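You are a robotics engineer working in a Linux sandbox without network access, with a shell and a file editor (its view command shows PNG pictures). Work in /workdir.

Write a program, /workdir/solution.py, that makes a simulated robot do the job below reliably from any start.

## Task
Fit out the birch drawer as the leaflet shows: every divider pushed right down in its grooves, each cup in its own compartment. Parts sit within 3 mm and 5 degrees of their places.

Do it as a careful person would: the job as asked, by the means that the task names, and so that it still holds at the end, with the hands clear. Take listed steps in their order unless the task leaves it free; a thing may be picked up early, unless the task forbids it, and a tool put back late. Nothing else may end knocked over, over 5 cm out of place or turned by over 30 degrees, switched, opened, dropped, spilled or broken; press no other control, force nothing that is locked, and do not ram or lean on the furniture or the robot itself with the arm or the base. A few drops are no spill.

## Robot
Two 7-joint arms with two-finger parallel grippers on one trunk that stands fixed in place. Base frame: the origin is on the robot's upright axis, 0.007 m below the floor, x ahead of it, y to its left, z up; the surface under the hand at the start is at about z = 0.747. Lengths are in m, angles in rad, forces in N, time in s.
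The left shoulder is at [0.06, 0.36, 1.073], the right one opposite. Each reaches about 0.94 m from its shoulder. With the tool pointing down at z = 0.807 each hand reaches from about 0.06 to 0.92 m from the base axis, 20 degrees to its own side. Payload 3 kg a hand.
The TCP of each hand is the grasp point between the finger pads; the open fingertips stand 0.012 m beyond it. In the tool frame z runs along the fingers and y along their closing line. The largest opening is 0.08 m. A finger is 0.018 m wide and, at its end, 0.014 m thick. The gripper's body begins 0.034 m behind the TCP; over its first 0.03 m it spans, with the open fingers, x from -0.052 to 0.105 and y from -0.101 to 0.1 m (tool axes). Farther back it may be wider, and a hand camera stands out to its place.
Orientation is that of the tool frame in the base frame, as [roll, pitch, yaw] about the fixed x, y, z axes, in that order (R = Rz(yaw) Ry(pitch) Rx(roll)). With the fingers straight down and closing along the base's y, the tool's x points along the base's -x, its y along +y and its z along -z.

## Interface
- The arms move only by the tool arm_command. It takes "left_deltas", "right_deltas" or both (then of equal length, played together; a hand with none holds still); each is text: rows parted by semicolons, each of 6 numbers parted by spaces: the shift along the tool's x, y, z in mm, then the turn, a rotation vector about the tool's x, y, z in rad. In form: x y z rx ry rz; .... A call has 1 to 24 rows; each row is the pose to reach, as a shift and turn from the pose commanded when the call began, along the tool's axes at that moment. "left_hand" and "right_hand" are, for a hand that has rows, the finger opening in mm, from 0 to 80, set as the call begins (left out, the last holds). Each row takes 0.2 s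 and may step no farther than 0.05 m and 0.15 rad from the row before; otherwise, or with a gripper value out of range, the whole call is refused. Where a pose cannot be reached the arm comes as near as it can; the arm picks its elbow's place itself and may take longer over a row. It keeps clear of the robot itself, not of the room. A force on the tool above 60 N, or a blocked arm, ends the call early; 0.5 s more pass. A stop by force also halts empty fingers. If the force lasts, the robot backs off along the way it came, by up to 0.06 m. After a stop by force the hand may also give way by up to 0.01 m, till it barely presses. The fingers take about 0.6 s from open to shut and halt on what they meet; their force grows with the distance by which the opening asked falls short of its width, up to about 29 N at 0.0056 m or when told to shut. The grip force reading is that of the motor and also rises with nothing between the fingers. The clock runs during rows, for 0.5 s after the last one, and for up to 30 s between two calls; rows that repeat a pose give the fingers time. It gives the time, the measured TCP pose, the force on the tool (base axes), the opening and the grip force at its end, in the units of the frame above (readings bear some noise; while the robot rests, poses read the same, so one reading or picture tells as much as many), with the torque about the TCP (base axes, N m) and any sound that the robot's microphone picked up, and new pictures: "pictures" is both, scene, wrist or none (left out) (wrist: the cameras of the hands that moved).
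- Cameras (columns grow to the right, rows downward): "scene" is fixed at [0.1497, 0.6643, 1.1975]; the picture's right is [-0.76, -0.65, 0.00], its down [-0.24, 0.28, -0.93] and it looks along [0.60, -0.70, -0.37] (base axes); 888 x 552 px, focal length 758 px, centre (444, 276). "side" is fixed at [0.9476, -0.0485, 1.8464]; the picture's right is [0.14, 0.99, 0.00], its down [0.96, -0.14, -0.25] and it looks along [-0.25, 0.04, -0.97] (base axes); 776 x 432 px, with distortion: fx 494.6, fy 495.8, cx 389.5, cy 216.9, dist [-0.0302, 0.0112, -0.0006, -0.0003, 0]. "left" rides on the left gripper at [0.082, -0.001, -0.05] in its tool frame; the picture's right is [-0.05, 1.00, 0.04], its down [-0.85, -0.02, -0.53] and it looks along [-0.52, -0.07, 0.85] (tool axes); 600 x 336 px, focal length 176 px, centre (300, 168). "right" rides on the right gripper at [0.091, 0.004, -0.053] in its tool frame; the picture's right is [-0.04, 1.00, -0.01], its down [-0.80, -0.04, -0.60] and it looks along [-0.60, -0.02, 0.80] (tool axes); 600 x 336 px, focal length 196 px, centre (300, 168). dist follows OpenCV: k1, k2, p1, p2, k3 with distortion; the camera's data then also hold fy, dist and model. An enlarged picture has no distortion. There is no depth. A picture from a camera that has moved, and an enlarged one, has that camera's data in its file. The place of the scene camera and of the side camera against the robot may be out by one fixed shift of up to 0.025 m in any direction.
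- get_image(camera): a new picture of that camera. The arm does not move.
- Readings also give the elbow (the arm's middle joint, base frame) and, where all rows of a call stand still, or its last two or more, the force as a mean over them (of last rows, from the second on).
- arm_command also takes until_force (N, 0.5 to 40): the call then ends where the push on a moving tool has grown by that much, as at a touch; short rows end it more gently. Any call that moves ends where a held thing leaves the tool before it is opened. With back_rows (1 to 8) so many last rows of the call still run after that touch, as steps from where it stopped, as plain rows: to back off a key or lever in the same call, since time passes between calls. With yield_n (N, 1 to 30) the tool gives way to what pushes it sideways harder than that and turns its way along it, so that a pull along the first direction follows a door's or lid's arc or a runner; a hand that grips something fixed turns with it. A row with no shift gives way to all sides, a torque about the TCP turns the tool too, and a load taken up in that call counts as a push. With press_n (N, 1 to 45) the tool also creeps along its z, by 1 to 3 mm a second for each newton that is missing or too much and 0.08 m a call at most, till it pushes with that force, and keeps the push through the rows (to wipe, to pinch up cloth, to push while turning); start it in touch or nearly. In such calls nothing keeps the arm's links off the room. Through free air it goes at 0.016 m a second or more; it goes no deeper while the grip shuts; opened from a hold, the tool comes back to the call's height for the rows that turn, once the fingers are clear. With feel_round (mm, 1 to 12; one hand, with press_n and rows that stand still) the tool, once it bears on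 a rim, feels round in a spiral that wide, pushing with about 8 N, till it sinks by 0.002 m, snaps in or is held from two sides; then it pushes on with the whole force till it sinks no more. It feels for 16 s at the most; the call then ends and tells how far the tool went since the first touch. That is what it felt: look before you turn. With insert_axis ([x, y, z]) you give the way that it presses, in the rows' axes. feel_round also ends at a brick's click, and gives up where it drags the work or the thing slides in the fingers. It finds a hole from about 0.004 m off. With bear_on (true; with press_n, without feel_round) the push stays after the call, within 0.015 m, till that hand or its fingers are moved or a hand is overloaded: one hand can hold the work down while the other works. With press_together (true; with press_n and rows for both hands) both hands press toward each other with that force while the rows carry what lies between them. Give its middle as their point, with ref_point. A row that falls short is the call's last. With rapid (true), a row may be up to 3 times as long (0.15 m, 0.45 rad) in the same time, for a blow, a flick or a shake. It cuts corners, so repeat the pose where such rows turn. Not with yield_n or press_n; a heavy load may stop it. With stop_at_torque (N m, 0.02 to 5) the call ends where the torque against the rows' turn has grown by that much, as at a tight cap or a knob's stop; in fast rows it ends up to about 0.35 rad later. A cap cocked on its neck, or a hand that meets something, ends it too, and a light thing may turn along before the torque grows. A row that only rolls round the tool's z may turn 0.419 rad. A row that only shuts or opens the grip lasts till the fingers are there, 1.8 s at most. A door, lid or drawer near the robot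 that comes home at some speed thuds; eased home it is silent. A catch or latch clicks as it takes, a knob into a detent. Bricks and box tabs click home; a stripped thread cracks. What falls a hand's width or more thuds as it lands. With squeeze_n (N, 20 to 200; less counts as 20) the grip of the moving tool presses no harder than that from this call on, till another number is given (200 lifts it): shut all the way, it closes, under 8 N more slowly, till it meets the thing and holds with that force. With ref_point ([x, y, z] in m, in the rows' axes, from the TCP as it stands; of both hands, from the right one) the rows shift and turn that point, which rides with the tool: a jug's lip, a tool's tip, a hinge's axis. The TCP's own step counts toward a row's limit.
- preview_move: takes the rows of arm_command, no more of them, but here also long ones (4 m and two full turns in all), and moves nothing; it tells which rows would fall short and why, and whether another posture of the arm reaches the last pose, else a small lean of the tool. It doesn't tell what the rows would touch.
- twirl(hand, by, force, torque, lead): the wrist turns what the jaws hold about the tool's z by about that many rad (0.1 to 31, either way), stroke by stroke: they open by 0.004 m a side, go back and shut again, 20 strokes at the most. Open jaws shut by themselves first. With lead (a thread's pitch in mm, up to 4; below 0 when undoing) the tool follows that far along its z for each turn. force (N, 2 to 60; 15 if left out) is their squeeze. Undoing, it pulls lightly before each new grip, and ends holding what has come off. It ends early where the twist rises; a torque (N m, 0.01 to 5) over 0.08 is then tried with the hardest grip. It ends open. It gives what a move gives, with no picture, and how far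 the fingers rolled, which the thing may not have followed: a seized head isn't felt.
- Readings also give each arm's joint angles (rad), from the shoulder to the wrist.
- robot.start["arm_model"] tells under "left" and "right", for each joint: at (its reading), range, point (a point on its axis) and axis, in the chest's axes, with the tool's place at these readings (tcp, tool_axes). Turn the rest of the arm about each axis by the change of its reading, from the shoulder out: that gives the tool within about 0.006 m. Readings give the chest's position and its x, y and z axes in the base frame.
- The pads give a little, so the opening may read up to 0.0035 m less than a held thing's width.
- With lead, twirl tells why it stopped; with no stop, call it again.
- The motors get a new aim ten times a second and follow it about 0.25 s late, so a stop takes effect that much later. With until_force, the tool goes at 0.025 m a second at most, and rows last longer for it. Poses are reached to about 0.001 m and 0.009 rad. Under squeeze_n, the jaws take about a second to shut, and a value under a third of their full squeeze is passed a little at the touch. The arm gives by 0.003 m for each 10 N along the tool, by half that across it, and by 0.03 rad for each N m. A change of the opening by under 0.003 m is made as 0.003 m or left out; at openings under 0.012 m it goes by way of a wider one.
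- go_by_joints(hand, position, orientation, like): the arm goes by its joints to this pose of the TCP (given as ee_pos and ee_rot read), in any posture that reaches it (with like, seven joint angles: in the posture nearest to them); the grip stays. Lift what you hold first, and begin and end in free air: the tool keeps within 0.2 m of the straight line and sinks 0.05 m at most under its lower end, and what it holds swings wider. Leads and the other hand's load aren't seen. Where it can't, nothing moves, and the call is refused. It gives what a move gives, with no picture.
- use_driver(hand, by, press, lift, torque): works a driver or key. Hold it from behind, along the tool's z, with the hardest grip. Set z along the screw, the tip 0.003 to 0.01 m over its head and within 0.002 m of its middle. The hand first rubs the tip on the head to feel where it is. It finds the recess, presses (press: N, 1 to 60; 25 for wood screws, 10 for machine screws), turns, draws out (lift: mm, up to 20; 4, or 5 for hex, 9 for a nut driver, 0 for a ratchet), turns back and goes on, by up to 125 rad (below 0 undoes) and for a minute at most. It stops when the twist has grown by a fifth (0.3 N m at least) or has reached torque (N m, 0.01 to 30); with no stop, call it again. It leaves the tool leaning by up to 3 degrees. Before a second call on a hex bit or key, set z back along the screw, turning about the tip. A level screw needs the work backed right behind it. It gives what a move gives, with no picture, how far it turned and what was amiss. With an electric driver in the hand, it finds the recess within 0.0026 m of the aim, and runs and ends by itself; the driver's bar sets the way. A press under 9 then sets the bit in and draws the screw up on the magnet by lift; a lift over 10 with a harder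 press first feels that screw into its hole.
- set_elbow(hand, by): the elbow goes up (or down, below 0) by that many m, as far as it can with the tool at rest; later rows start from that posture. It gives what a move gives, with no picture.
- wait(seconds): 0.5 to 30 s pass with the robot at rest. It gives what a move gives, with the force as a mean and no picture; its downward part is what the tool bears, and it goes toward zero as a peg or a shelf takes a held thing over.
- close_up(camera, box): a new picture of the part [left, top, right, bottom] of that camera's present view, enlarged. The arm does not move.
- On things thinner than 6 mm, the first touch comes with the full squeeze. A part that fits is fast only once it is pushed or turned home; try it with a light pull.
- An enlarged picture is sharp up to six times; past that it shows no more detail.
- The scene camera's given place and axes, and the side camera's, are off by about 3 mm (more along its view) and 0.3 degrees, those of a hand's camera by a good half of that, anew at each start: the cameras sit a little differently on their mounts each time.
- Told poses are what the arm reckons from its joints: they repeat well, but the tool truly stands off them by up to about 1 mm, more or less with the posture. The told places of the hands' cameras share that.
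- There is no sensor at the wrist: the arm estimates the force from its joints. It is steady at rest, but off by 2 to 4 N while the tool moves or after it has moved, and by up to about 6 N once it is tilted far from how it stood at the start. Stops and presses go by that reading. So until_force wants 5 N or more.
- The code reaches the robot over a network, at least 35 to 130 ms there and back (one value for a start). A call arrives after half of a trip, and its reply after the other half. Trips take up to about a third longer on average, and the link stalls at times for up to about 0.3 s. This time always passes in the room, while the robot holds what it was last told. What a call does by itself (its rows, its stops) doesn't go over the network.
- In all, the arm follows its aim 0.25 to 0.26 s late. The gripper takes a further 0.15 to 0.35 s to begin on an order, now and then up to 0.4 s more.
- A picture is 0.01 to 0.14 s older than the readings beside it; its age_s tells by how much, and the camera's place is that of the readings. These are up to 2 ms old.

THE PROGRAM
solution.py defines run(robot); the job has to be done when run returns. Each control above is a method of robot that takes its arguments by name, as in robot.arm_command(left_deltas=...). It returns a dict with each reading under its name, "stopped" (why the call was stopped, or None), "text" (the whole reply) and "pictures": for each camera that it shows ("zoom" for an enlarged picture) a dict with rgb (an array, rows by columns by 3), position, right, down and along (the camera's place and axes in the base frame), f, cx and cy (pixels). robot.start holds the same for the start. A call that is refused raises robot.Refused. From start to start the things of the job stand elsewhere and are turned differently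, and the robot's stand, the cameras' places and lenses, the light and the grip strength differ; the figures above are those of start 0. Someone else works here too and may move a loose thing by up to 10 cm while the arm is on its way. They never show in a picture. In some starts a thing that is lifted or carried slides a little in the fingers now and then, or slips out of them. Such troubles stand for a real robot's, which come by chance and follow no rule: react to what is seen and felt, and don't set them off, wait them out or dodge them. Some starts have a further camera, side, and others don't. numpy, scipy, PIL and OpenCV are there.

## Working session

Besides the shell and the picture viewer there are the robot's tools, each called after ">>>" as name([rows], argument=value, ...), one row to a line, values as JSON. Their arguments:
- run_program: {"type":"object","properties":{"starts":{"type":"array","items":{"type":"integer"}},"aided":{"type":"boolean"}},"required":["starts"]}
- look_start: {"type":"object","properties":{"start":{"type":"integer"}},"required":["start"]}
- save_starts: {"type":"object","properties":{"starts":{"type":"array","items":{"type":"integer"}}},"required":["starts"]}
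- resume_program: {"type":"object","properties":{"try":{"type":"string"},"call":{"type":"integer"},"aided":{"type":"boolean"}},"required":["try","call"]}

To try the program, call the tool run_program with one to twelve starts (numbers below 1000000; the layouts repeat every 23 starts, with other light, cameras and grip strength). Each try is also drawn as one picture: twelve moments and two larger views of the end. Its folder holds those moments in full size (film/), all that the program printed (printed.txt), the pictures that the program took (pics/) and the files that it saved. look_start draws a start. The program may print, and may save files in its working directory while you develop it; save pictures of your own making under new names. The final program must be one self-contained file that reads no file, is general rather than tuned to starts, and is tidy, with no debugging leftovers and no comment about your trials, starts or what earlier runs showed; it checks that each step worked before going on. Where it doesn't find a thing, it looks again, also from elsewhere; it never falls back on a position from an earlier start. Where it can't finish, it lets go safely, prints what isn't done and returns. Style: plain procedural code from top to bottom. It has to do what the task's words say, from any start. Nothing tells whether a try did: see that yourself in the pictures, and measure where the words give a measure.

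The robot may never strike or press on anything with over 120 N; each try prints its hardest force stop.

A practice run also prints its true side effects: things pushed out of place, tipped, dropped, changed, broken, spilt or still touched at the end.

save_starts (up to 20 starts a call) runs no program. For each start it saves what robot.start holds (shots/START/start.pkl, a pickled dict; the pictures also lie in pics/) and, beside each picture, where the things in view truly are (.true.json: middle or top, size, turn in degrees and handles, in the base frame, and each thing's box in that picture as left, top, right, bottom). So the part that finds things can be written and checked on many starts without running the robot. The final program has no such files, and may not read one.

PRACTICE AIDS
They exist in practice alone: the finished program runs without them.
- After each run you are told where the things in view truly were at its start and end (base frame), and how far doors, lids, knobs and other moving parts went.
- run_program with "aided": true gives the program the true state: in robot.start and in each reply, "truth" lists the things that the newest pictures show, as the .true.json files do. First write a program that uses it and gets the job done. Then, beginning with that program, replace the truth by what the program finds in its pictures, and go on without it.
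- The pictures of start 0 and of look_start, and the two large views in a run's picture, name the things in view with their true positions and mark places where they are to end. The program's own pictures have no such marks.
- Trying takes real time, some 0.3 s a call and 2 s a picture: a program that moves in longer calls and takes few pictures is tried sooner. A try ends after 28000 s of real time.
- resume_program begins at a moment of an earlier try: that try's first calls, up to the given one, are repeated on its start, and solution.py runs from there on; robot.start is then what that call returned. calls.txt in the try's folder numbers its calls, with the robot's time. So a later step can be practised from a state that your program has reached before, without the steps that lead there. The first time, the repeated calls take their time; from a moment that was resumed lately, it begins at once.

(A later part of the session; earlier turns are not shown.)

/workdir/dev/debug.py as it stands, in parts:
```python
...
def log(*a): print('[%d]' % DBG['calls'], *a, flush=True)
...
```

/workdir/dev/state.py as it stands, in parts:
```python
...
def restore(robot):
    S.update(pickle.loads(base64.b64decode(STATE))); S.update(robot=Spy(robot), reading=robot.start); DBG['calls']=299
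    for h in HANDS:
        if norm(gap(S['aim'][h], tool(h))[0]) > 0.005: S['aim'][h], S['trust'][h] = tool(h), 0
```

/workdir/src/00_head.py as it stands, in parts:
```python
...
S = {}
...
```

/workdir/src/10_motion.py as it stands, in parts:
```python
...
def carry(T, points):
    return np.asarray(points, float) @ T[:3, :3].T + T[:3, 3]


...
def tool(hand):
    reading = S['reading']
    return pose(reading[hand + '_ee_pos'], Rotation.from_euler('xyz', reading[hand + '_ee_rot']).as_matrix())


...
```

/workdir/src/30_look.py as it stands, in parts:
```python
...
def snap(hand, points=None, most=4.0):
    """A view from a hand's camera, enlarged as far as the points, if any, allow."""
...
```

```bash
cd /workdir && cat src/50_work.py src/80_setup.py; cat dev/probe3.py dev/debug.py dev/rb.sh dev/build.sh dev/ev.sh
```

```text
# ---------------------------------------------------------------- handling

def need(condition, trouble='the arm could not go on'):
    if not condition:
        raise Setback(trouble)


def carrying_height():
    return S['table'] + 0.15


def holds(hand):
    return 0.001 < opening(hand) < 0.016


def relocate(views, thing, play):
    """Fits a standing thing anew, within `play` of where it was. True if it is there."""
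    solids = [solid(each) for each in others(thing)]
    spin = 0 if thing['kind'] == 'cup' else 0.05
    T = best_shift(views, *shape(thing['kind']), thing['T'], lattice([play, play, 0], play / 12), solids)[1]
    T, _, share = fit_edges(views, *shape(thing['kind']), T, [play, play, 0, 0, 0, spin, 0], solids=solids)
    log('   relocate', thing['kind'], mm(thing['T'], T), '%.2f' % share)
    thing['T'] = T
    return share > 0.35


def take(hand, thing, width, grip, hold):
    kind = thing['kind']
    park(other(hand))
    S['failed'].append(thing['T'] @ grip)
    need(travel(hand, shifted(thing['T'] @ grip, UP * 0.08), carrying_height(), width=width, rest=2))
    need(relocate([snap(hand, corners(kind, thing['T'], 0.01))], thing, 0.006), 'the part is not where it was')
    goal = thing['T'] @ grip
    need(move(hand, shifted(goal, UP * 0.04), goal, until_force=8), 'the hand met something')
    send(hand, [goal] * 4, width=0, touching=True)
    log('   shut', opening(hand), S['reading'][hand + '_grip_force'])
    need(holds(hand), 'the fingers missed the part')
    S['failed'].pop()
    thing.update(held=inv(hold), hand=hand)
    need(move(hand, shifted(goal, UP * 0.025), until_force=25), 'the part did not come up')


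def let_go(hand, thing):
    send(hand, [S['aim'][hand]] * 4, width=RELEASE[thing['kind']], touching=True)
    del thing['held']


def lift(hand, height=0.08):
    return move(hand, shifted(S['aim'][hand], UP * height), step=0.02, rest=2)


def set_down(hand, thing, place):
    goal = place @ inv(thing['held'])
    need(travel(hand, shifted(goal, UP * 0.03), carrying_height()))
    if move(hand, shifted(goal, UP * 0.003), until_force=8):
        move(hand, shifted(goal, -UP * 0.001), step=0.001, until_force=6, touching=True)
    log('   down', mm(goal, tool(hand)))
    thing['T'] = place
    let_go(hand, thing)
    lift(hand)


def tipped(place, half, lead, trail):
    """A board's pose with its lower corners at +half and -half shifted by lead and trail from their seats."""
    lead, trail = np.array(lead), np.array(trail)
    return place @ pose((lead + trail) / 2, turn(np.cross([0.5 / half, 0, 0], lead - trail)))


def seats(kind, place):
    """For the ends at +x and -x of a board: the middle of the groove's floor, and the groove's height."""
    scale, found = S['scale'], []
    for end in (1, -1):
        point = carry(S['drawer']['T'] @ place, [end * LENGTH[kind] / 2 * scale, 0, 0])
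        seat = (point, (DRAWER_HEIGHT - FLOOR) * scale)
        for host in fitted():
            if host['kind'] in ('rail', 'grooved'):
                local = carry(inv(S['drawer']['T'] @ host['place']), point)
                if abs(local[1]) < THICK / 2 and abs(local[0]) < LENGTH[host['kind']] / 2 * scale:
                    seat = (carry(host['T'], local), HEIGHT * scale)
        found.append(seat)
    return found


def measure_drawer(views):
    """Fits the drawer anew, and in it the dividers that have grooves."""
    before = S['drawer']['T']
    solids = [solid(thing) for thing in S['things']]
    T = best_shift(views, *shape('drawer'), before, lattice([0.008, 0.008, 0], 0.0006), solids)[1]
    T, _, share = fit_edges(views, *shape('drawer'), T, [0.003, 0.003, 0.002, 0.003, 0.003, 0.02, 0], reach=4.0, solids=solids)
    log('   drawer', mm(before, T), '%.2f' % share)
    need(share > 0.55, 'the drawer is not where it was')
    move_drawer_to(T)
    for thing in fitted():
        if thing['kind'] in ('rail', 'grooved'):
            thing['T'] = fit_edges(views, *shape(thing['kind']), thing['T'], [0.0005, 0.0005, 0, 0, 0, 0.003, 0],
                                   solids=[solid(each) for each in others(thing)])[0]


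def register(views):
    """Corrects the place of the camera that took these views by how they show the drawer."""
    drawer = S['drawer']
    edges = np.concatenate([carry(inv(drawer['T']) @ thing['T'], shape(thing['kind'])[0])
                            for thing in [drawer] + fitted() if thing['kind'] in ('drawer', 'rail', 'grooved')])
    boxes, solids = shape('drawer')[1], [solid(thing) for thing in S['things']]
    across = lattice([0.006, 0.006, 0], 0.0004) @ (inv(drawer['T']) @ views[0]['eye'])[:3, :3].T
    T = best_shift(views, edges, boxes, drawer['T'], across, solids)[1]
    T, _, share = fit_edges(views, edges, boxes, T, [0.001] * 3 + [0.002] * 3 + [0], solids=solids)
    log('   register', mm(drawer['T'], T), '%.2f' % share)
    for view in views:
        view['eye'] = drawer['T'] @ inv(T) @ view['eye']


def side_views(hand, thing):
    """The idle hand's views of a thing and of the drawer under it, the nearer end first."""
    T, kind = thing['T'], thing['kind']
    points = corners(kind, T, 0.012)
    points = np.concatenate([points + UP * 0.005, np.c_[points[:, :2], np.full(8, S['table'] + 0.04)]])
    near = carry(inv(T), points)[:, 0] * (inv(T) @ tool(other(hand)))[0, 3] > 0
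    views = [snap(other(hand), part, 5.0) for part in ([points[near], points[~near]] if kind == 'rail' else [points])]
    for view in views:
        view['blinds'].append((tool(hand), hand_boxes(opening(hand))))
    register(views)
    return views


def measure_part(thing, own, side, play):
    """Fits a part anew: across by the working hand's views, if any, along and in height by the idle hand's.
    Gives the share of its edges found."""
    edges, boxes = shape(thing['kind'])
    solids = [solid(each) for each in others(thing)]
    turns = np.arange(-round(play / 0.001), round(play / 0.001) + 1) * 0.001 / edges[..., 0].max()
    middle = pose(UP * 0.03)
    T = max((best_shift(side, edges, boxes, thing['T'] @ pose(UP * 0.03, turn([0, angle, 0])) @ inv(middle),
                        lattice([play, 0, play], 0.0006), solids) for angle in turns), key=lambda trial: trial[0])[1]
    if thing['kind'] == 'cup':
        T, _, share = fit_edges(own + side, edges, boxes, T, [0.003, 0.003, 0.003, 0.05, 0.05, 0, 0], reach=5.0, solids=solids)
    else:
        T = fit_edges(own, edges, boxes, T, [0, 0.0004, 0, 0.002, 0, 0.004, 0], solids=solids)[0]
        T, _, share = fit_edges(side, edges, boxes, T, [0.002, 0, 0.002, 0, 0.02, 0, 0], solids=solids)
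        if len(side) > 1:
            T = best_shift(side[:1], edges, boxes, T, lattice([0.003, 0, 0], 0.0001), solids)[1]
    log('   part', mm(thing['T'], T), '%.2f' % share)
    if share > 0.4:
        thing['T'] = T
    return share > 0.4


def measure_held(hand, thing, own):
    """Finds how a thing sits in the fingers."""
    need(holds(hand), 'the part slipped out')
    T = own[0]['tool'] if own else tool(hand)
    thing['T'] = T @ thing['held']
    side = side_views(hand, thing)
    need(measure_part(thing, own, side, 0.007) or measure_part(thing, own, side, 0.02), 'the part is not seen in the fingers')
    thing['held'] = inv(T) @ thing['T']


def hover(hand, thing, place):
    """Holds a thing over its place, with the idle hand looking on, and measures both."""
    goal = shifted(S['drawer']['T'] @ place, UP * ((DRAWER_HEIGHT - FLOOR) * S['scale'] + 0.018))
    need(travel(hand, goal @ inv(thing['held']), carrying_height()))
    watch(other(hand), goal)
    thing['T'] = tool(hand) @ thing['held']
    own = [snap(hand)]
    measure_drawer(own)
    measure_held(hand, thing, own)


def enter_grooves(hand, thing, place, scope):
    """Feels first one end of a board, then the other, into its groove, and slides it down. True if it went in."""
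    half = LENGTH[thing['kind']] / 2 * S['scale']
    ends = np.array([[half, 0, 0], [-half, 0, 0]])
    (front, front_height), (back, back_height) = seats(thing['kind'], place)
    goal = S['drawer']['T'] @ place
    goal = tipped(goal, half, *(carry(inv(goal), [front, back]) - ends))
    log('   seat', mm(S['drawer']['T'] @ place, goal), 'span %.1f' % ((norm(front - back) - 2 * half) * 1000))
    sways = scope * (0.001 + 0.013 * half) * np.array([0] + [1, 1, -1, -1] * 3 + [0])
    depths, nudge = np.linspace(-0.001, 0.0035, len(sways)), scope * 0.0014
    if back_height > front_height:
        half = -half
    high, low = max(front_height, back_height), min(front_height, back_height)
    raised = max(high, low + 0.006)

    def at(along, lead, trail, lead_sway=0.0, trail_sway=0.0):
        along *= np.sign(half)
        return tipped(goal, half, [along, lead_sway, min(lead, trail)], [along, trail_sway, trail]) @ inv(thing['held'])

    need(move(hand, at(-nudge, high + 0.002, raised + 0.002), rest=1))
    log('   A', ends_at(goal, hand, thing, half, high, low))
    lead_down = [at(-nudge, high - depth, raised - depth, lead_sway=sway) for sway, depth in zip(sways, depths)]
    lead_in = [at(along, high - depths[-1], raised - depths[-1], lead_sway=sway / 2)
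               for sway, along in zip(sways[5:], np.linspace(-nudge, nudge, 9))]
    need(move(hand, *lead_down, *lead_in, touching=True))
    log('   B', ends_at(goal, hand, thing, half, high, low))
    trail_down = [at(nudge, high - depths[-1], low - depth, trail_sway=sway) for sway, depth in zip(sways, depths)]
    need(move(hand, at(nudge, high - depths[-1], low + 0.0025), *trail_down, at(nudge / 2, high, low - 0.005), touching=True))
    log('   D', ends_at(goal, hand, thing, half, high, low))
    measure_held(hand, thing, [])
    log('   D2', ends_at(goal, hand, thing, half, high, low))
    if carry(inv(goal) @ thing['T'], ends)[:, 2].max() > low - 0.002:
        log('MISSED THE GROOVE')
        return False
    move(hand, at(0, high, low - 0.008), at(0, high, 0), step=0.004, until_force=12, touching=True)
    log('   depth %.1f' % ((inv(goal) @ tool(hand) @ thing['held'])[2, 3] * 1000))
    thing['T'] = tool(hand) @ thing['held']
    return True


def press(hand, thing, along, force):
    """Pushes a board down with the shut fingertips, that far along from its middle."""
    top = carry(thing['T'], [along, 0, HEIGHT * S['scale']])
    pitches = np.array(sorted(np.arange(-8, 9) / 10, key=abs))
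    axes = tool_axes(yaw_of(S['aim'][hand]) + np.pi, pitches)
    touches = pose(top - 0.0105 * axes[:, :, 2] + UP * 0.009 * abs(np.sin(pitches))[:, None], axes)
    touch = touches[np.maximum(posture(hand, touches)[0], STRETCH - 0.02).argmin()]
    above = shifted(touch, UP * 0.008)
    need(travel(hand, above, above[2, 3]))
    send(hand, [above] * 4, width=0)
    force += load(hand)
    move(hand, shifted(touch, -UP * 0.006), step=0.0025, touching=True)
    log('   preload', load(hand), force)
    if force - load(hand) > 5:
        move(hand, shifted(touch, -UP * 0.045), step=0.002, until_force=min(force - load(hand), 40), touching=True)
    log('   pressed', mm(touch, tool(hand)), S['reading'][hand + '_force'])
    thing['T'] = shifted(thing['T'], UP * (tool(hand)[2, 3] - touch[2, 3]))
    need(move(hand, shifted(touch, UP * 0.035), step=0.02))


def fit_divider(hand, thing, place):
    for scope in (1.0, 1.0, 1.6):
        hover(hand, thing, place)
        if enter_grooves(hand, thing, place, scope):
            break
    else:
        raise Setback('the divider did not enter its grooves')
    let_go(hand, thing)
    goal, half = S['drawer']['T'] @ place, LENGTH[thing['kind']] / 2 * S['scale']
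    along, force = 0, 40 * (thing['T'][2, 3] > goal[2, 3] + 0.0015)
    for _ in range(5):
        press(hand, thing, along, force)
        seen = measure_part(thing, [], side_views(hand, thing), 0.008)
        proud = carry(inv(goal) @ thing['T'], [[half, 0, 0], [-half, 0, 0]])[:, 2]
        log('   proud', proud * 1000)
        if seen and proud.max() < 0.0015:
            break
        along, force = 0.6 * half * np.clip((proud[0] - proud[1]) / 0.002, -1, 1), 52
    else:
        print('A divider may not be right down.')
    thing.update(T=goal, place=place)


def fit_cup(hand, thing, place):
    hover(hand, thing, place)
    goal = S['drawer']['T'] @ place @ inv(thing['held'])
    need(move(hand, shifted(goal, UP * 0.066), shifted(goal, UP * 0.005), step=0.005, until_force=8), 'the cup met something')
    move(hand, goal, step=0.001, until_force=6, touching=True)
    log('   cup', mm(goal, tool(hand)))
    thing['T'] = S['drawer']['T'] @ place
    let_go(hand, thing)
    lift(hand, 0.06)
    views = [snap(hand)]
    measure_drawer(views)
    need(relocate(views, thing, 0.006), 'the cup is not seen in its compartment')
    log('   cup off', (thing['T'] - S['drawer']['T'] @ place)[:2, 3] * 1000)
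    if norm((thing['T'] - S['drawer']['T'] @ place)[:2, 3]) < 0.0018:
        thing['place'] = place


def rest_places(thing):
    """Free places on the table, in front of the drawer, where a thing can be stood and taken afresh."""
    front = corners('drawer', S['drawer']['T'])[:, 0].min()
    places = [upright(x, y, S['table'], np.pi / 2) for y in (0, 0.08, -0.08, 0.16, -0.16, 0.24) for x in (min(front - 0.06, 0.47), 0.36)]
    points = box_points(shape(thing['kind'])[1])
    return [T for T in places if clearance(carry(T, points), others(thing), 0.05) > 0.04][:3]


def slid():
    return (S['drawer']['T'][:3, 3] - S['home']) * [1, 1, 0]


def slide_drawer(shift):
    """Takes the drawer by its near wall and slides it over the table."""
    def grip():
        T = upright(*S['drawer']['T'][:3, 3], wrap(yaw_of(S['drawer']['T']), np.pi))
        return T @ pose(np.array([(WALL - DRAWER_DEPTH) / 2, 0, DRAWER_HEIGHT - 0.012]) * S['scale'], tool_axes(-side_of(hand) * np.pi / 2))

    hand = HANDS[int(S['drawer']['T'][1, 3] < 0)]
    park(other(hand))
    need(travel(hand, shifted(grip(), UP * 0.08), carrying_height(), width=0.04, rest=2))
    measure_drawer([snap(hand)])
    need(move(hand, shifted(grip(), UP * 0.04), grip(), until_force=8), 'the hand met something')
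    send(hand, [grip()] * 4, width=0, touching=True)
    move(hand, shifted(grip(), shift), step=0.005, until_force=25, touching=True)
    send(hand, [S['aim'][hand]] * 4, width=0.04, touching=True)
    lift(hand)
    follow_drawer(look_down([S['drawer']['T'][:2, 3] + shift[:2] + (0, y) for y in (0.11, -0.11)]))


def pull_drawer():
    """Draws the drawer nearer, which makes room for the hand behind it."""
    T = S['drawer']['T']
    points = carry(T, box_points(shape('drawer')[1][:1]) + UP * 0.02)
    shifts = [turn(UP * (wrap(yaw_of(T), np.pi) + angle)) @ [-0.08, 0, 0] for angle in (0, 0.1, -0.1, 0.2, -0.2, 0.4, -0.4)]
    slide_drawer(max(shifts, key=lambda shift: clearance(np.r_[points + shift / 2, points + shift], S['things'], 0.03)))


def bring(name, kind, place):
    """Brings a part to its place or, if no grip serves for that, to where it can be taken better. True once it is fitted."""
    loose = [thing for thing in S['things'] if thing['kind'] == kind and 'place' not in thing and thing['name'] in (name, kind)]
    need(loose, 'the %s is not seen' % name)
    thing = min(loose, key=lambda thing: thing['T'][0, 3])
    plan = plans(thing, [S['drawer']['T'] @ place], 3.5)
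    direct, cramped = plan is not None, kind == 'rail' and norm(slid()) < 0.02
    plan = plan or plans(thing, rest_places(thing), 14 if cramped else 30)
    if plan is None and cramped:
        log('pull')
        pull_drawer()
        return False
    need(plan, 'there is no way to take the ' + name)
    _, hand, width, grip, hold, goal = plan
    log(name, 'direct' if direct else 'relay', hand, 'cost %.1f' % plan[0], grip[:3, 3] * 1000, 'pitch %.2f roll %.2f' % (np.arcsin(hold[2, 0]), norm(gap(grip, hold)[1])))
    take(hand, thing, width, grip, hold)
    if direct:
        (fit_cup if kind == 'cup' else fit_divider)(hand, thing, inv(S['drawer']['T']) @ goal)
        park(other(hand))
    else:
        set_down(hand, thing, goal)
    return 'place' in thing


def free_hands():
    """Stands whatever is held on a free place, and takes both hands out of the way."""
    for thing in S['things']:
        if 'held' in thing and holds(thing['hand']):
            hand = thing['hand']
            park(other(hand))
            places = [T for place in rest_places(thing) for T in alike(thing, place) if reaches(hand, T @ inv(thing['held']))]
            try:
                set_down(hand, thing, min(places, key=lambda T: strain(hand, T @ inv(thing['held']))))
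            except Setback:
                pass
        thing.pop('held', None)
    for hand in sorted(HANDS, key=lambda hand: tool(hand)[0, 3]):
        if opening(hand) < 0.014:
            send(hand, [S['aim'][hand]] * 4, width=0.02, touching=True)
        park(hand)


def do_step(name, kind, place):
    done = False
    for _ in range(12):
        try:
            done = done or bring(name, kind, place)
            if done and norm(slid()) > 0.02:
                slide_drawer(-slid())
            elif done:
                return
        except Setback as setback:
            print('%s: %s; looking again.' % (name, setback))
            log('SETBACK', truth_now())
            free_hands()
            survey()
    raise Stuck('the %s could not be fitted' % name)


def set_up(robot):
    start = robot.start
    chest = pose(start['chest position'], np.array(start['chest axes']).T)
    S.clear()
    S.update(robot=robot, reading=start, shoulder={}, aim={}, trust={}, camera={}, things=[], failed=[],
             table=TABLE, ground=np.zeros((0, 3)))
    for hand in HANDS:
        picture = start['pictures'][hand]
        mount = inv(tool(hand)) @ eye_of(picture)
        S['camera'][hand] = {'told': mount, 'mount': mount, 'f': picture['f'], 'size': np.array(picture['rgb'].shape[1::-1], float),
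                             'centre': np.array([picture['cx'], picture['cy']])}
        S['shoulder'][hand] = carry(chest, start['arm_model'][hand]['point'][0])
        S['aim'][hand], S['trust'][hand] = tool(hand), 2

def run(robot):
    set_up(Spy(robot))
    try:
        for h in HANDS:
            log('calib', h, calibrate(h), mm(S['camera'][h]['told'], S['camera'][h]['mount']))
        wide = find_drawer()
        log('drawer', S['drawer']['T'][:3, 3] * 1000, np.degrees(yaw_of(S['drawer']['T'])), S['scale'] * 404)
        find_leaflet([wide] + survey())
        for step in leaflet():
            do_step(*step)
        free_hands()
        log('DONE')
    except Stuck as e:
        log('STUCK', e)
    finally:
        r = S['robot'].get_image(camera='scene'); DBG['notes'].append(r.get('truth'))
        dump()
        print(' ' * 2500)


# ---- development hooks
import pickle, time, traceback
np.set_printoptions(precision=2, suppress=True, linewidth=200)
DBG = {'views': [], 'calls': 0, 'truth': {}, 'notes': []}
class Spy:
    def __init__(self, robot): self.r = robot; self.start = robot.start
    def __getattr__(self, name):
        f = getattr(self.r, name)
        if name == 'Refused': return f
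        def call(**kw):
            r = f(**kw); DBG['calls'] += 1
            t = r.get('text', '')
            if name in ('arm_command', 'wait', 'go_by_joints'):
                extra = [l for l in t.split('\n') if l.strip() and not l.startswith(('time_s', 'left_', 'right_', 'chest', 'left joints', 'right joints'))]
                if r.get('stopped') or len(' '.join(extra)) > DBG.get('plain', 0): log('REPLY', r.get('stopped'), ' | '.join(extra)[:300])
            if 'truth' in r: DBG['last_truth'] = r['truth']
            return r
        return call
def log(*a): print('[%d]' % DBG['calls'], *a, flush=True)
_snap = snap
def snap(hand, *a, **k):
    v = _snap(hand, *a, **k)
    DBG['views'].append(dict({key: v[key] for key in ('f', 'centre', 'eye', 'tool', 'blinds')}, png=cv2.imencode('.png', v['image'].astype(np.uint8))[1], hand=hand, call=DBG['calls'],
                             by=traceback.extract_stack()[-2].name, width=opening(hand), truth=DBG.get('last_truth'),
                             state=pickle.loads(pickle.dumps({key: S[key] for key in S if key not in ('robot', 'reading')}))))
    return v
KIND = {'long drawer rail': 'rail', 'grooved divider': 'grooved', 'short divider': 'short'}
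def things_from_truth(truth):
    out = []
    for t in truth:
        k = KIND.get(t['name'], 'cup' if 'organizer cup' in t['name'] else None)
        if k:
            z = S['table'] + (0 if k == 'cup' else RACK_FLOOR * S['scale'])
            out.append(dict(kind=k, name=t['name'].replace('organizer ', ''), T=upright(*t['centre'][:2], z, yaw_of(S['drawer']['T']) if k == 'cup' else np.radians(t['yaw']))))
    return out
def dump():
    pickle.dump(dict(views=DBG['views'], notes=DBG['notes'], truth=S['robot'].start.get('truth'), state={key: S[key] for key in S if key not in ('robot', 'reading')}), open('data.pkl', 'wb'))
def scene_zoom(P, k, name):
    c = S['robot'].start['pictures']['scene']
    u, v = project(dict(eye=eye_of(c), f=c['f'], centre=np.array([c['cx'], c['cy']])), np.array(P))
    H, W = c['rgb'].shape[:2]; w, h = W / k, H / k
    l = min(max(u - w / 2, 0), W - w); t = min(max(v - h / 2, 0), H - h)
    cv2.imwrite(name + '.png', S['robot'].close_up(camera='scene', box=[l, t, l + w, t + h])['pictures']['zoom']['rgb'][:, :, ::-1])
def mm(A, B):
    a, b = gap(A, B); return np.r_[a, b] * 1000
def ends_at(goal, hand, thing, half, high, low):
    return (carry(inv(goal) @ tool(hand) @ thing['held'], [[half, 0, 0], [-half, 0, 0]]) - [[half, 0, high], [-half, 0, low]]).ravel() * 1000
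def off(thing):
    c = [np.array(t['centre'][:2]) - thing['T'][:2, 3] for t in (DBG.get('last_truth') or []) + (S['robot'].start.get('truth') or []) if KIND.get(t['name'], t['name'][-3:]) == thing['kind']]
    return min(c, key=norm) * 1000 if c else None
def truth_now():
    r = S['robot'].get_image(camera='scene')
    old = S['robot'].start.get('truth') or []
    return [(t['name'], t['centre'], t['yaw'], t['tilt']) for t in r.get('truth') or [] if not any(norm(np.subtract(t['centre'], o['centre'])) < 0.002 for o in old)
            and not any(norm(np.subtract(t['centre'][:2], f['T'][:2, 3])) < 0.004 for f in fitted())]
#!/bin/bash
# rb.sh RUN CALL probe : build with the state saved at that call's view
cd /workdir && python3 - "$1" "$2" <<'P'
import sys,pickle,base64
d=pickle.load(open('/workdir/runs/%s/data.pkl'%sys.argv[1],'rb'))
v=[v for v in d['views'] if v['call']<=int(sys.argv[2])][-1]; print('state from',v['call'],v['by'])
open('/workdir/dev/state.py','w').write('''
import base64
STATE=%r
def restore(robot):
    S.update(pickle.loads(base64.b64decode(STATE))); S.update(robot=Spy(robot), reading=robot.start); DBG['calls']=%s
    for h in HANDS:
        if norm(gap(S['aim'][h], tool(h))[0]) > 0.005: S['aim'][h], S['trust'][h] = tool(h), 0
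'''%(base64.b64encode(pickle.dumps(v['state'])),sys.argv[2]))
P
cat dev/state.py $3 > /tmp/probe.py; dev/build.sh /tmp/probe.py
#!/bin/bash
cd /workdir && cat src/*.py dev/debug.py ${1:-dev/probe3.py} > solution.py && python3 -m pyflakes solution.py 2>/dev/null; python3 -c "import ast;ast.parse(open('/workdir/solution.py').read())"
#!/bin/bash
for r in /workdir/runs/$1_*; do n=$(basename $r); echo "== $n"; W=${W:-150} /workdir/dev/p.sh $n | grep -v "FORCE" | grep -E "\] (STUCK|MISSED|REPLY|pull|DONE)|looking again|may not|Error|Traceback|Not done" | sed 's/the commanded pose is now the measured one//; s/out of reach, approached as far as the arm can//' | head -${N:-14}; done
```

```bash
cd /workdir && cat dev/tr.py dev/p.sh; python3 dev/tr.py 019_start92 358 370 | cut -c1-260; W=250 dev/p.sh 019_start92 | grep -E "^\[3(5[6-9]|6[0-9]|7[0-2])\]"; ls runs/019_start92
```

```text
exec(open('/workdir/dev/lib.py').read())
d=loadrun(sys.argv[1]); seen=set()
for v in d['views']:
    for t in v['truth'] or []:
        k=(t['name'],tuple(t['centre']),t['yaw'],t['tilt'],tuple(t['foot_top_z']))
        if k not in seen and v['call']>=int(sys.argv[2]) and v['call']<=int(sys.argv[3]): print(v['call'],*k)
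        seen.add(k)
#!/bin/bash
grep -v "^ *$" /workdir/runs/$1/printed.txt | sed 's/  */ /g; s/\[ /[/g; s/the force on the tool changed by as much as was asked.*/FORCE/' | cut -c1-${W:-170}
360 birch drawer (0.685, 0.015, 0.775) -88.0 0 (0.747, 0.803)
360 long drawer rail (0.728, 0.017, 0.774) 92.0 0 (0.753, 0.795)
360 grooved divider (0.651, -0.022, 0.774) -178.0 0 (0.753, 0.794)
360 grooved divider (0.653, -0.094, 0.774) -178.0 0 (0.753, 0.794)
360 short divider (0.654, -0.131, 0.809) -89.0 0 (0.788, 0.83)
368 birch drawer (0.685, 0.016, 0.775) -88.0 0 (0.747, 0.803)
368 long drawer rail (0.729, 0.017, 0.773) 92.0 0 (0.753, 0.794)
368 grooved divider (0.646, 0.123, 0.773) -178.0 0 (0.753, 0.794)
368 grooved divider (0.649, 0.051, 0.773) -178.0 0 (0.753, 0.794)
368 grooved divider (0.651, -0.021, 0.773) -178.0 0 (0.753, 0.794)
368 grooved divider (0.654, -0.093, 0.773) -178.0 0 (0.753, 0.794)
368 short divider (0.761, 0.127, 0.773) 2.0 0 (0.753, 0.794)
368 short divider (0.763, 0.055, 0.773) 2.0 0 (0.753, 0.794)
368 short divider (0.765, -0.017, 0.773) -178.0 0 (0.753, 0.794)
368 short divider (0.644, 0.159, 0.773) -87.0 0 (0.753, 0.794)
368 short divider (0.684, 0.089, 0.773) -88.0 0 (0.753, 0.794)
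368 short divider (0.615, -0.057, 0.773) -88.0 0 (0.753, 0.794)
368 short divider (0.655, -0.129, 0.773) -89.0 0 (0.753, 0.794)
[356] register [1.3 -0.2 0.38 0.6 -3.64 -2.53] 0.87
[356] part [0.27 -0.07 0.93 0.09 6.14 2.35] 0.70
[356] seat [0.22 -0.41 -0. -0. 0. -12.25] span 0.5
[357] A [1.72 -0.23 1.65 1.72 -0.27 10.56]
[358] B [-1.29 -0.15 -4.45 -1.29 -0.12 5.07]
[359] D [-1.34 -0.27 -14.78 -1.34 -0.24 -5.61]
[360] register [1.25 -0.22 0.45 -0.06 -4.19 -2.75] 0.81
[360] part [0.03 -0. -0.21 -0. 0.72 0. ] 0.73
[360] D2 [-1.31 -0.27 -14.97 -1.31 -0.24 -5.84]
[361] REPLY stopped in row 10 (right hand): FORCE
[361] depth 5.4
[365] preload 10.9 39.1
[366] REPLY stopped in row 3 (right hand): the force on the tool passed its limit at 236 N (the readings are from after the stop); the commanded pose is now the measured one stops so far: 1, the hardest at 236 N | stopped in row 3 (right hand): the f
[366] pressed [0.29 -2.34 3.42 -1.59 2. 0. ] [-1.2, 0.1, 5.3]
[367] REPLY None stops so far: 1, the hardest at 236 N
[368] register [1.99 0.63 0.13 -0.93 -4.88 -3.59] 0.75
[368] part [-0.35 -0. -1.68 -0. -2.15 0. ] 0.82
[368] proud [0.34 0.26]
[369] REPLY None stops so far: 1, the hardest at 236 N
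[369] white cup relay right cost 0.0 [0. 25.38 55.57] pitch -0.00 roll 0.00
[370] REPLY None stops so far: 1, the hardest at 236 N
[371] relocate cup [0.22 -0.31 0. -0. -0. -0. ] 0.87
[372] REPLY None stops so far: 1, the hardest at 236 N
calls.txt
data.pkl
film
film.png
pics
printed.txt
solution.py
```

```bash
cd /workdir && grep -h -o "FORCE STOP[^|]*" runs/01[6-9]*/printed.txt | sed -E 's/[0-9.]+/N/g' | sort | uniq -c | sort -rn | head; grep -h "pressed" runs/01[6-9]*/printed.txt | awk '{print $NF}' | tr -d ']' | sort -n | tail -12
```

```text
17.4
17.6
17.8
18.0
18.4
19.0
19.2
19.2
19.4
19.7
22.2
41.4
```

```bash
cd /workdir && sed -n '360,368p' runs/019_start92/calls.txt | cut -c1-420; grep -E "^\[366\] REPLY" runs/019_start92/printed.txt; grep -h "passed its limit" runs/0*/printed.txt | grep -o "limit at [0-9]* N" | sort | uniq -c; cat dev/probe6.py | head -60
```

```text
360 782.8 s close_up
361 785.9 s arm_command
362 788.0 s arm_command
363 789.3 s arm_command
364 790.7 s arm_command
365 792.6 s arm_command
366 793.8 s arm_command
367 794.9 s arm_command
368 795.1 s close_up
[366] REPLY stopped in row 3 (right hand): the force on the tool passed its limit at 236 N (the readings are from after the stop); the commanded pose is now the measured one stops so far: 1, the hardest at 236 N | stopped in row 3 (right hand): the force on the tool passed its limit at 236 N (the readings are from after the stop); the commanded pose is now the measured one
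      2 limit at 236 N

def run(robot):
    restore(robot)
    thing = [t for t in S['things'] if 'held' in t][0]; hand = thing['hand']
    base = tool(hand) @ thing['held']; R = base[:3, :3]
    def P(x, y, z, r=(0, 0, 0)): return base @ pose(np.array([x, y, z]) / 1000, turn(r)) @ inv(thing['held'])
    def tell(tag): log(tag, 'at', mm(base, tool(hand) @ thing['held']), 'F', np.array(S['reading'][hand + '_force']) @ R, 'M', np.array(S['reading'][hand + '_torque']) @ R)
    move(hand, P(0, 0, -6), rest=1, touching=True); tell('in')
    for name, amp in (('yaw', [0, 0, 0, 0, 0.03]), ('roll', [0, 0, 0.03, 0, 0]), ('y', [0, 3, 0, 0, 0]), ('pitch', [0, 0, 0, 0.03, 0])):
        for w in (1, -1, 2, -2, 0):
            z = max(mm(base, tool(hand) @ thing['held'])[2] - 6, -40)
            a = np.array(amp) * w
            move(hand, P(a[0], a[1], z, a[2:]), rest=2, touching=True)
            tell('%s %d' % (name, w))
    print(' ' * 2500)
```

```bash
cd /workdir && cat > dev/probe7.py <<'E'

def run(robot):
    restore(robot)
    r = S['robot'].arm_command(right_deltas='; '.join('0 0 %.3f 0 0 0' % (1.95 * (i + 1)) for i in range(20)), until_force=28.2)
    log(r['right_ee_pos'], r['right_force'], robot.start['right_ee_pos'], robot.start['right_ee_rot'], robot.start['right_force'])
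    print(' ' * 2500)
E
dev/rb.sh 019_start92 365 dev/probe7.py
```

```text
state from 360 side_views
```

>>> resume_program(try="019_start92", call=365, aided=true)

```text
start 92: the program ran to its end; ended at 794 s after 1 calls; force stops 1, the hardest at 236 N; side effects: org stop6 is still touched; picture: runs/028_start92/film.png
truly, at the start (base frame, m): birch drawer middle [0.682, 0.014, 0.775], turned -88.0 degrees; long drawer rail middle [0.849, 0.003, 0.773], turned 94.0 degrees; grooved divider middle [0.729, 0.385, 0.773], turned -169.0 degrees; grooved divider middle [0.737, 0.344, 0.773], turned -169.0 degrees; grooved divider middle [0.745, 0.303, 0.773], turned -169.0 degrees; grooved divider middle [0.753, 0.262, 0.773], turned -169.0 degrees; short divider middle [0.554, -0.254, 0.773], turned -101.0 degrees; short divider middle [0.592, -0.261, 0.773], turned -101.0 degrees; short divider middle [0.63, -0.269, 0.773], turned -101.0 degrees; short divider middle [0.668, -0.276, 0.773], turned -101.0 degrees; short divider middle [0.707, -0.284, 0.773], turned -101.0 degrees; short divider middle [0.745, -0.291, 0.773], turned -101.0 degrees; short divider middle [0.783, -0.298, 0.773], turned -101.0 degrees; white organizer cup middle [0.654, -0.386, 0.776], turned -106.0 degrees; blue organizer cup middle [0.944, -0.441, 0.776], turned -52.0 degrees; red organizer cup middle [0.798, -0.437, 0.776], turned -105.0 degrees
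truly, at the end (base frame, m): birch drawer middle [0.685, 0.016, 0.775], turned -88.0 degrees; long drawer rail middle [0.729, 0.017, 0.773], turned 92.0 degrees; grooved divider middle [0.646, 0.123, 0.773], turned -178.0 degrees; grooved divider middle [0.649, 0.051, 0.773], turned -178.0 degrees; grooved divider middle [0.651, -0.021, 0.773], turned -178.0 degrees; grooved divider middle [0.654, -0.093, 0.773], turned -178.0 degrees; short divider middle [0.761, 0.127, 0.773], turned 2.0 degrees; short divider middle [0.763, 0.055, 0.773], turned 2.0 degrees; short divider middle [0.765, -0.017, 0.773], turned -178.0 degrees; short divider middle [0.644, 0.159, 0.773], turned -87.0 degrees; short divider middle [0.684, 0.089, 0.773], turned -88.0 degrees; short divider middle [0.615, -0.057, 0.773], turned -88.0 degrees; short divider middle [0.655, -0.129, 0.773], turned -89.0 degrees; white organizer cup middle [0.654, -0.386, 0.776], turned -106.0 degrees; blue organizer cup middle [0.944, -0.441, 0.776], turned -52.0 degrees; red organizer cup middle [0.798, -0.437, 0.776], turned -105.0 degrees
```

```bash
cd /workdir && W=400 dev/p.sh 028_start92; ls runs/028_start92/film
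```

```text
[366] REPLY stopped in row 3 (right hand): the force on the tool passed its limit at 236 N (the readings are from after the stop); the commanded pose is now the measured one stops so far: 1, the hardest at 236 N | stopped in row 3 (right hand): the force on the tool passed its limit at 236 N (the readings are from after the stop); the commanded pose is now the measured one
[366] [0.6564, -0.1296, 0.8066] [-1.2, 0.1, 5.3] [0.6545, -0.1288, 0.8092] [-3.142, -0.004, -1.546] [-2.8, -2.0, 10.9]
00_0s.png
01_25s.png
02_59s.png
03_112s.png
04_144s.png
05_182s.png
06_259s.png
07_331s.png
08_414s.png
09_512s.png
10_710s.png
11_794s.png
```

View /workdir/runs/028_start92/film.png

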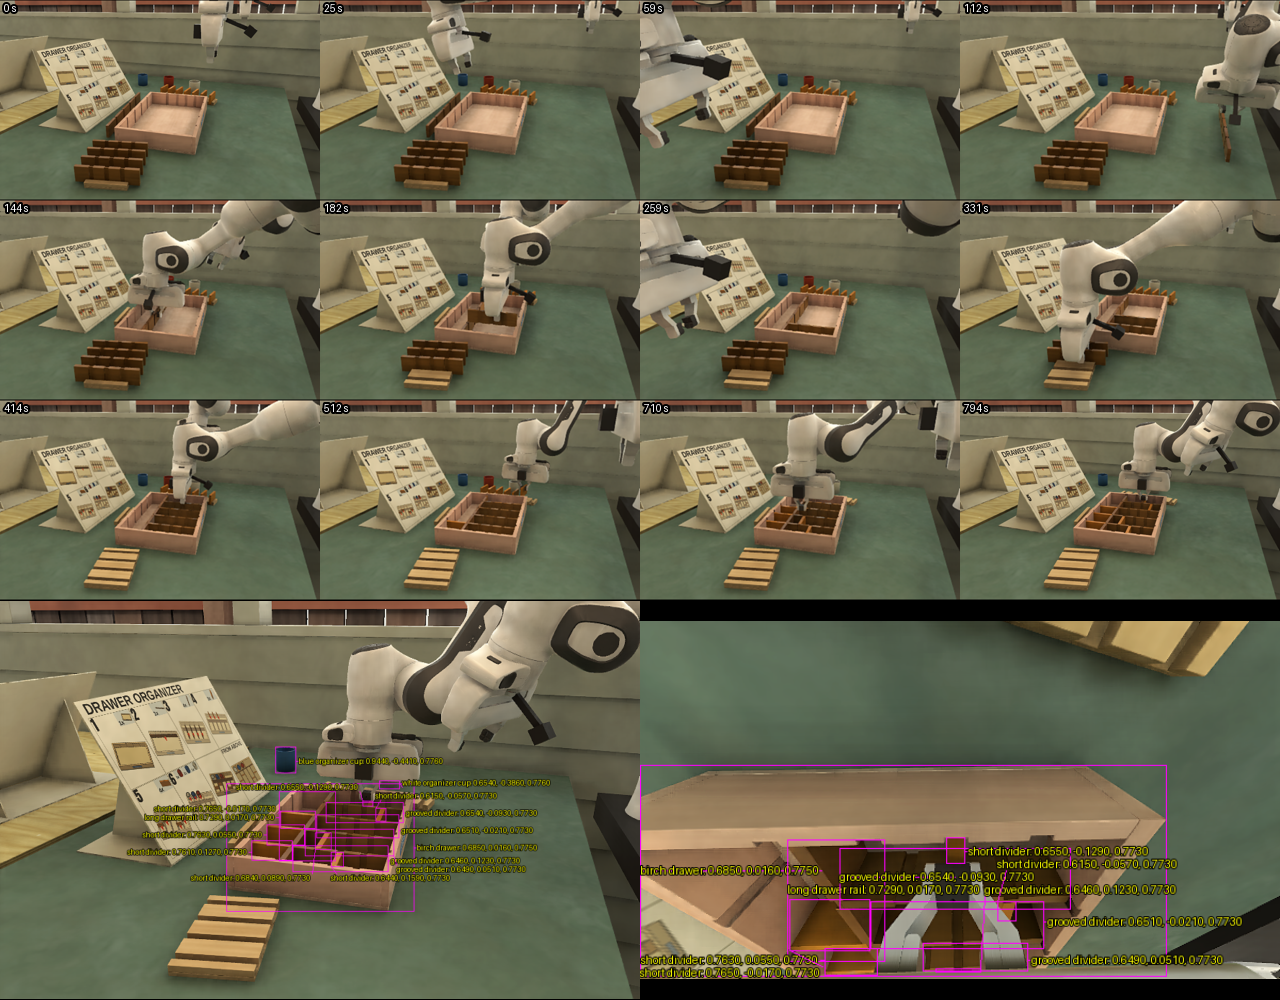

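```bash
cd /workdir && cat > dev/probe7.py <<'E'

def run(robot):
    restore(robot)
    R = S['robot']
    def tell(tag, r): log(tag, r['right_ee_pos'], r['right_force'], r['right_torque'], r['right_grip_width'], r['right_grip_force'], [(t['centre'], t['foot_top_z']) for t in r.get('truth') or [] if abs(t['centre'][1] + 0.13) < 0.004])
    tell('start', robot.start)
    def pics(n):
        v = snap('right', carry(tool('right'), [[0.03, 0.03, 0.02], [-0.03, -0.03, -0.01]])); cv2.imwrite('r%d.png' % n, v['image'][:, :, ::-1])
        v = snap('left', carry(tool('right'), [[0.045, 0.0, 0.03], [-0.045, -0.0, -0.01]]), 6); cv2.imwrite('l%d.png' % n, v['image'][:, :, ::-1])
    pics(0)
    for i in range(12):
        r = R.arm_command(right_deltas='0 0 1 0 0 0; 0 0 1 0 0 0')
        tell('step', r)
        if i == 2: pics(1)
    pics(2)
    print(' ' * 2500)
E
dev/rb.sh 019_start92 365 dev/probe7.py
```

```text
state from 360 side_views
```

>>> resume_program(try="019_start92", call=365, aided=true)

```text
start 92: the program ran to its end; ended at 807 s after 18 calls; force stops 0; side effects: org stop6 is still touched; picture: runs/029_start92/film.png
truly, at the start (base frame, m): birch drawer middle [0.682, 0.014, 0.775], turned -88.0 degrees; long drawer rail middle [0.849, 0.003, 0.773], turned 94.0 degrees; grooved divider middle [0.729, 0.385, 0.773], turned -169.0 degrees; grooved divider middle [0.737, 0.344, 0.773], turned -169.0 degrees; grooved divider middle [0.745, 0.303, 0.773], turned -169.0 degrees; grooved divider middle [0.753, 0.262, 0.773], turned -169.0 degrees; short divider middle [0.554, -0.254, 0.773], turned -101.0 degrees; short divider middle [0.592, -0.261, 0.773], turned -101.0 degrees; short divider middle [0.63, -0.269,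 0.773], turned -101.0 degrees; short divider middle [0.668, -0.276, 0.773], turned -101.0 degrees; short divider middle [0.707, -0.284, 0.773], turned -101.0 degrees; short divider middle [0.745, -0.291, 0.773], turned -101.0 degrees; short divider middle [0.783, -0.298, 0.773], turned -101.0 degrees; white organizer cup middle [0.654, -0.386, 0.776], turned -106.0 degrees; blue organizer cup middle [0.944, -0.441, 0.776], turned -52.0 degrees; red organizer cup middle [0.798, -0.437, 0.776], turned -105.0 degrees
truly, at the end (base frame, m): birch drawer middle [0.685, 0.015, 0.775], turned -88.0 degrees; long drawer rail middle [0.728, 0.017, 0.773], turned 92.0 degrees; grooved divider middle [0.646, 0.122, 0.773], turned -178.0 degrees; grooved divider middle [0.648, 0.05, 0.773], turned -178.0 degrees; grooved divider middle [0.651, -0.022, 0.773], turned -178.0 degrees; grooved divider middle [0.653, -0.094, 0.773], turned -178.0 degrees; short divider middle [0.761, 0.126, 0.773], turned 2.0 degrees; short divider middle [0.763, 0.054, 0.773], turned 2.0 degrees; short divider middle [0.765, -0.018, 0.773], turned -178.0 degrees; short divider middle [0.644, 0.158, 0.773], turned -87.0 degrees; short divider middle [0.684, 0.088, 0.773], turned -88.0 degrees; short divider middle [0.615, -0.058, 0.773], turned -88.0 degrees; short divider middle [0.654, -0.129, 0.773], turned -89.0 degrees; white organizer cup middle [0.654, -0.386, 0.776], turned -106.0 degrees; blue organizer cup middle [0.944, -0.441, 0.776], turned -52.0 degrees; red organizer cup middle [0.798, -0.437, 0.776], turned -105.0 degrees
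```

```bash
cd /workdir && W=200 dev/p.sh 029_start92; cd runs/029_start92; python3 -c "
import cv2,numpy as np
r=[np.hstack([cv2.resize(cv2.imread('%s%d.png'%(h,i)),(600,336)) for h in 'rl']) for i in range(3)]
cv2.imwrite('/workdir/dev/a.png',np.vstack(r))"
```

```text
[365] start [0.6545, -0.1288, 0.8092] [-2.8, -2.0, 10.9] [0.01, 0.28, 0.18] 0.0 32.4 [([0.654, -0.129, 0.776], [0.755, 0.797])]
[WARN:0@2.968] global loadsave.cpp:1063 imwrite_ Unsupported depth image for selected encoder is fallbacked to CV_8U.
[368] step [0.6548, -0.1287, 0.8075] [-3.1, -1.9, 9.5] [0.03, 0.18, 0.32] 0.0 32.0 [([0.654, -0.129, 0.774], [0.753, 0.795])]
[369] step [0.6547, -0.1287, 0.8075] [-1.5, -1.4, 10.1] [0.02, 0.16, 0.3] 0.0 31.8 [([0.654, -0.129, 0.774], [0.753, 0.795])]
[370] step [0.6545, -0.1287, 0.8068] [-2.0, -1.8, 11.4] [0.05, 0.17, 0.3] 0.0 32.4 [([0.654, -0.129, 0.774], [0.753, 0.794])]
[373] step [0.6546, -0.1287, 0.8068] [-3.0, -2.4, 14.3] [0.05, 0.2, 0.3] 0.0 32.8 [([0.654, -0.129, 0.773], [0.753, 0.794])]
[374] step [0.6546, -0.1287, 0.8067] [-3.9, -2.8, 16.2] [0.06, 0.22, 0.31] 0.0 32.3 [([0.654, -0.129, 0.773], [0.753, 0.794])]
[375] step [0.6547, -0.1287, 0.8067] [-4.9, -3.2, 18.3] [0.07, 0.23, 0.32] 0.0 32.7 [([0.654, -0.129, 0.773], [0.753, 0.794])]
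[376] step [0.6547, -0.1288, 0.8067] [-5.8, -3.7, 20.3] [0.1, 0.25, 0.34] 0.0 32.3 [([0.654, -0.129, 0.773], [0.753, 0.794])]
[377] step [0.6547, -0.1288, 0.8066] [-6.8, -3.9, 22.3] [0.09, 0.25, 0.34] 0.0 32.4 [([0.654, -0.129, 0.773], [0.753, 0.794])]
[378] step [0.6547, -0.1288, 0.8066] [-6.8, -3.9, 22.4] [0.1, 0.26, 0.34] 0.0 32.3 [([0.654, -0.129, 0.773], [0.753, 0.794])]
[379] step [0.6548, -0.1288, 0.8066] [-7.7, -4.3, 24.4] [0.09, 0.27, 0.33] 0.0 32.0 [([0.654, -0.129, 0.773], [0.753, 0.794])]
[380] step [0.6548, -0.1288, 0.8066] [-8.6, -4.7, 26.4] [0.08, 0.29, 0.34] 0.0 32.0 [([0.654, -0.129, 0.773], [0.753, 0.794])]
[381] step [0.6548, -0.1288, 0.8066] [-9.4, -5.1, 28.5] [0.08, 0.3, 0.33] 0.0 32.1 [([0.654, -0.129, 0.773], [0.753, 0.794])]
```

View /workdir/dev/a.png

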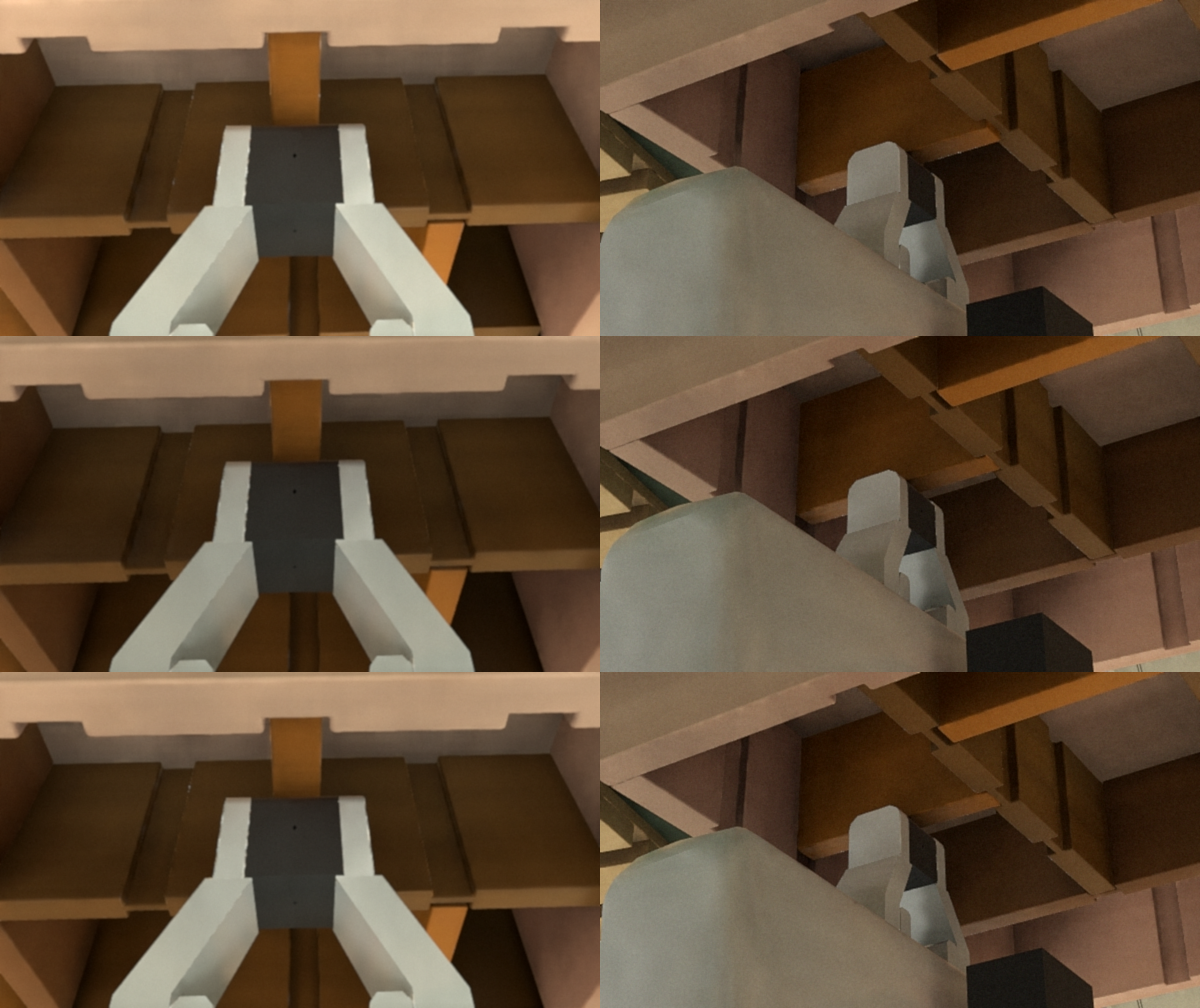

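```bash
cd /workdir && cat dev/spans.py; python3 dev/spans.py '01[6-9]' | cut -c1-220 | head -40; for r in 021 022 023 024 025 026 027; do ls -d runs/${r}_*; done
```

```text
import glob,re,sys
for f in sorted(glob.glob('/workdir/runs/%s_start*/printed.txt'%sys.argv[1]),key=lambda f:int(f.split('start')[1].split('/')[0])%23):
    k=int(f.split('start')[1].split('/')[0]); out=[]
    for l in open(f):
        m=re.search(r'span (\S+)',l)
        if m: sp=m.group(1)
        m=re.search(r'depth (\S+)',l)
        if m: out.append((sp,float(m.group(1))))
    if len(out)>4: print('%3d'%(k),' '.join('%4s:%-2.0f'%(a,abs(b)) for a,b in out))
 92  0.0:0   0.7:6   0.8:6   0.9:8   1.3:6  -0.3:1  -0.4:0  -0.5:1   0.2:1   0.1:1   0.0:6   0.5:5 
 93  0.0:1   0.7:15  0.4:16  0.5:14  1.1:15  0.1:1   0.1:0   0.0:1   0.4:1   0.2:41  0.1:40  0.8:15
 47  0.0:0   1.4:14  1.1:6   1.0:16  1.4:11 -0.6:1  -0.5:0  -0.4:0   0.2:1   0.3:4   0.0:4   0.7:4 
 70  0.0:0   0.8:2   0.7:4   0.7:8   1.1:14 -0.6:1 
 94  0.0:0   1.2:2   0.9:9   0.5:12  0.9:10 -0.1:0  -0.1:1  -0.1:0  -0.1:0  -0.0:6   0.2:4   0.6:1 
 95  0.0:1  -0.1:2  -0.3:5  -0.4:5  -0.3:4   0.6:0   0.5:0   0.5:0   0.0:1   0.1:3   0.2:3  -0.7:10
 73  0.0:0   0.6:12  0.4:12  0.2:1   1.1:10 -0.1:0  -0.0:0  -0.1:0   0.1:1   0.0:41 -0.4:40  1.2:1 
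 96  0.0:0   1.0:4   0.8:0   0.9:11  1.4:8  -0.6:1  -0.5:0  -0.5:1   0.4:0  -0.2:3   0.1:4   0.6:1 
 97 -0.0:0   0.4:0   0.6:1   0.9:1   0.8:1  -0.7:1  -0.4:0  -0.4:0  -0.2:1   0.1:0   0.0:1   0.6:1 
 75 -0.0:0   1.0:12  0.9:11  0.8:0   1.3:13 -0.4:1 
 75 -0.0:0   0.9:6   0.8:13  0.9:11  1.3:12 -0.4:0  -0.4:0  -0.4:1   0.1:0   0.1:41  0.1:41  0.7:0 
 99  0.0:0   0.2:9  -0.3:4  -0.4:10 -0.3:10  0.5:0   0.5:0   0.5:0   0.1:0   0.1:38  0.1:36 -0.1:1 
100 -0.0:1   0.8:4   0.8:13  0.7:5   1.1:1  -0.5:0  -0.5:1  -0.5:1  -0.1:0   2.4:17  0.7:5   1.0:15
102  0.0:0   0.9:11  0.8:11  0.9:12  1.2:13  0.2:1  -0.3:0  -0.3:12  0.1:1  -0.0:37  0.0:37  0.7:14
runs/021_start75
runs/022_start75
runs/023_start75
runs/024_start75
runs/025_start75
runs/026_start75
runs/027_start75
```

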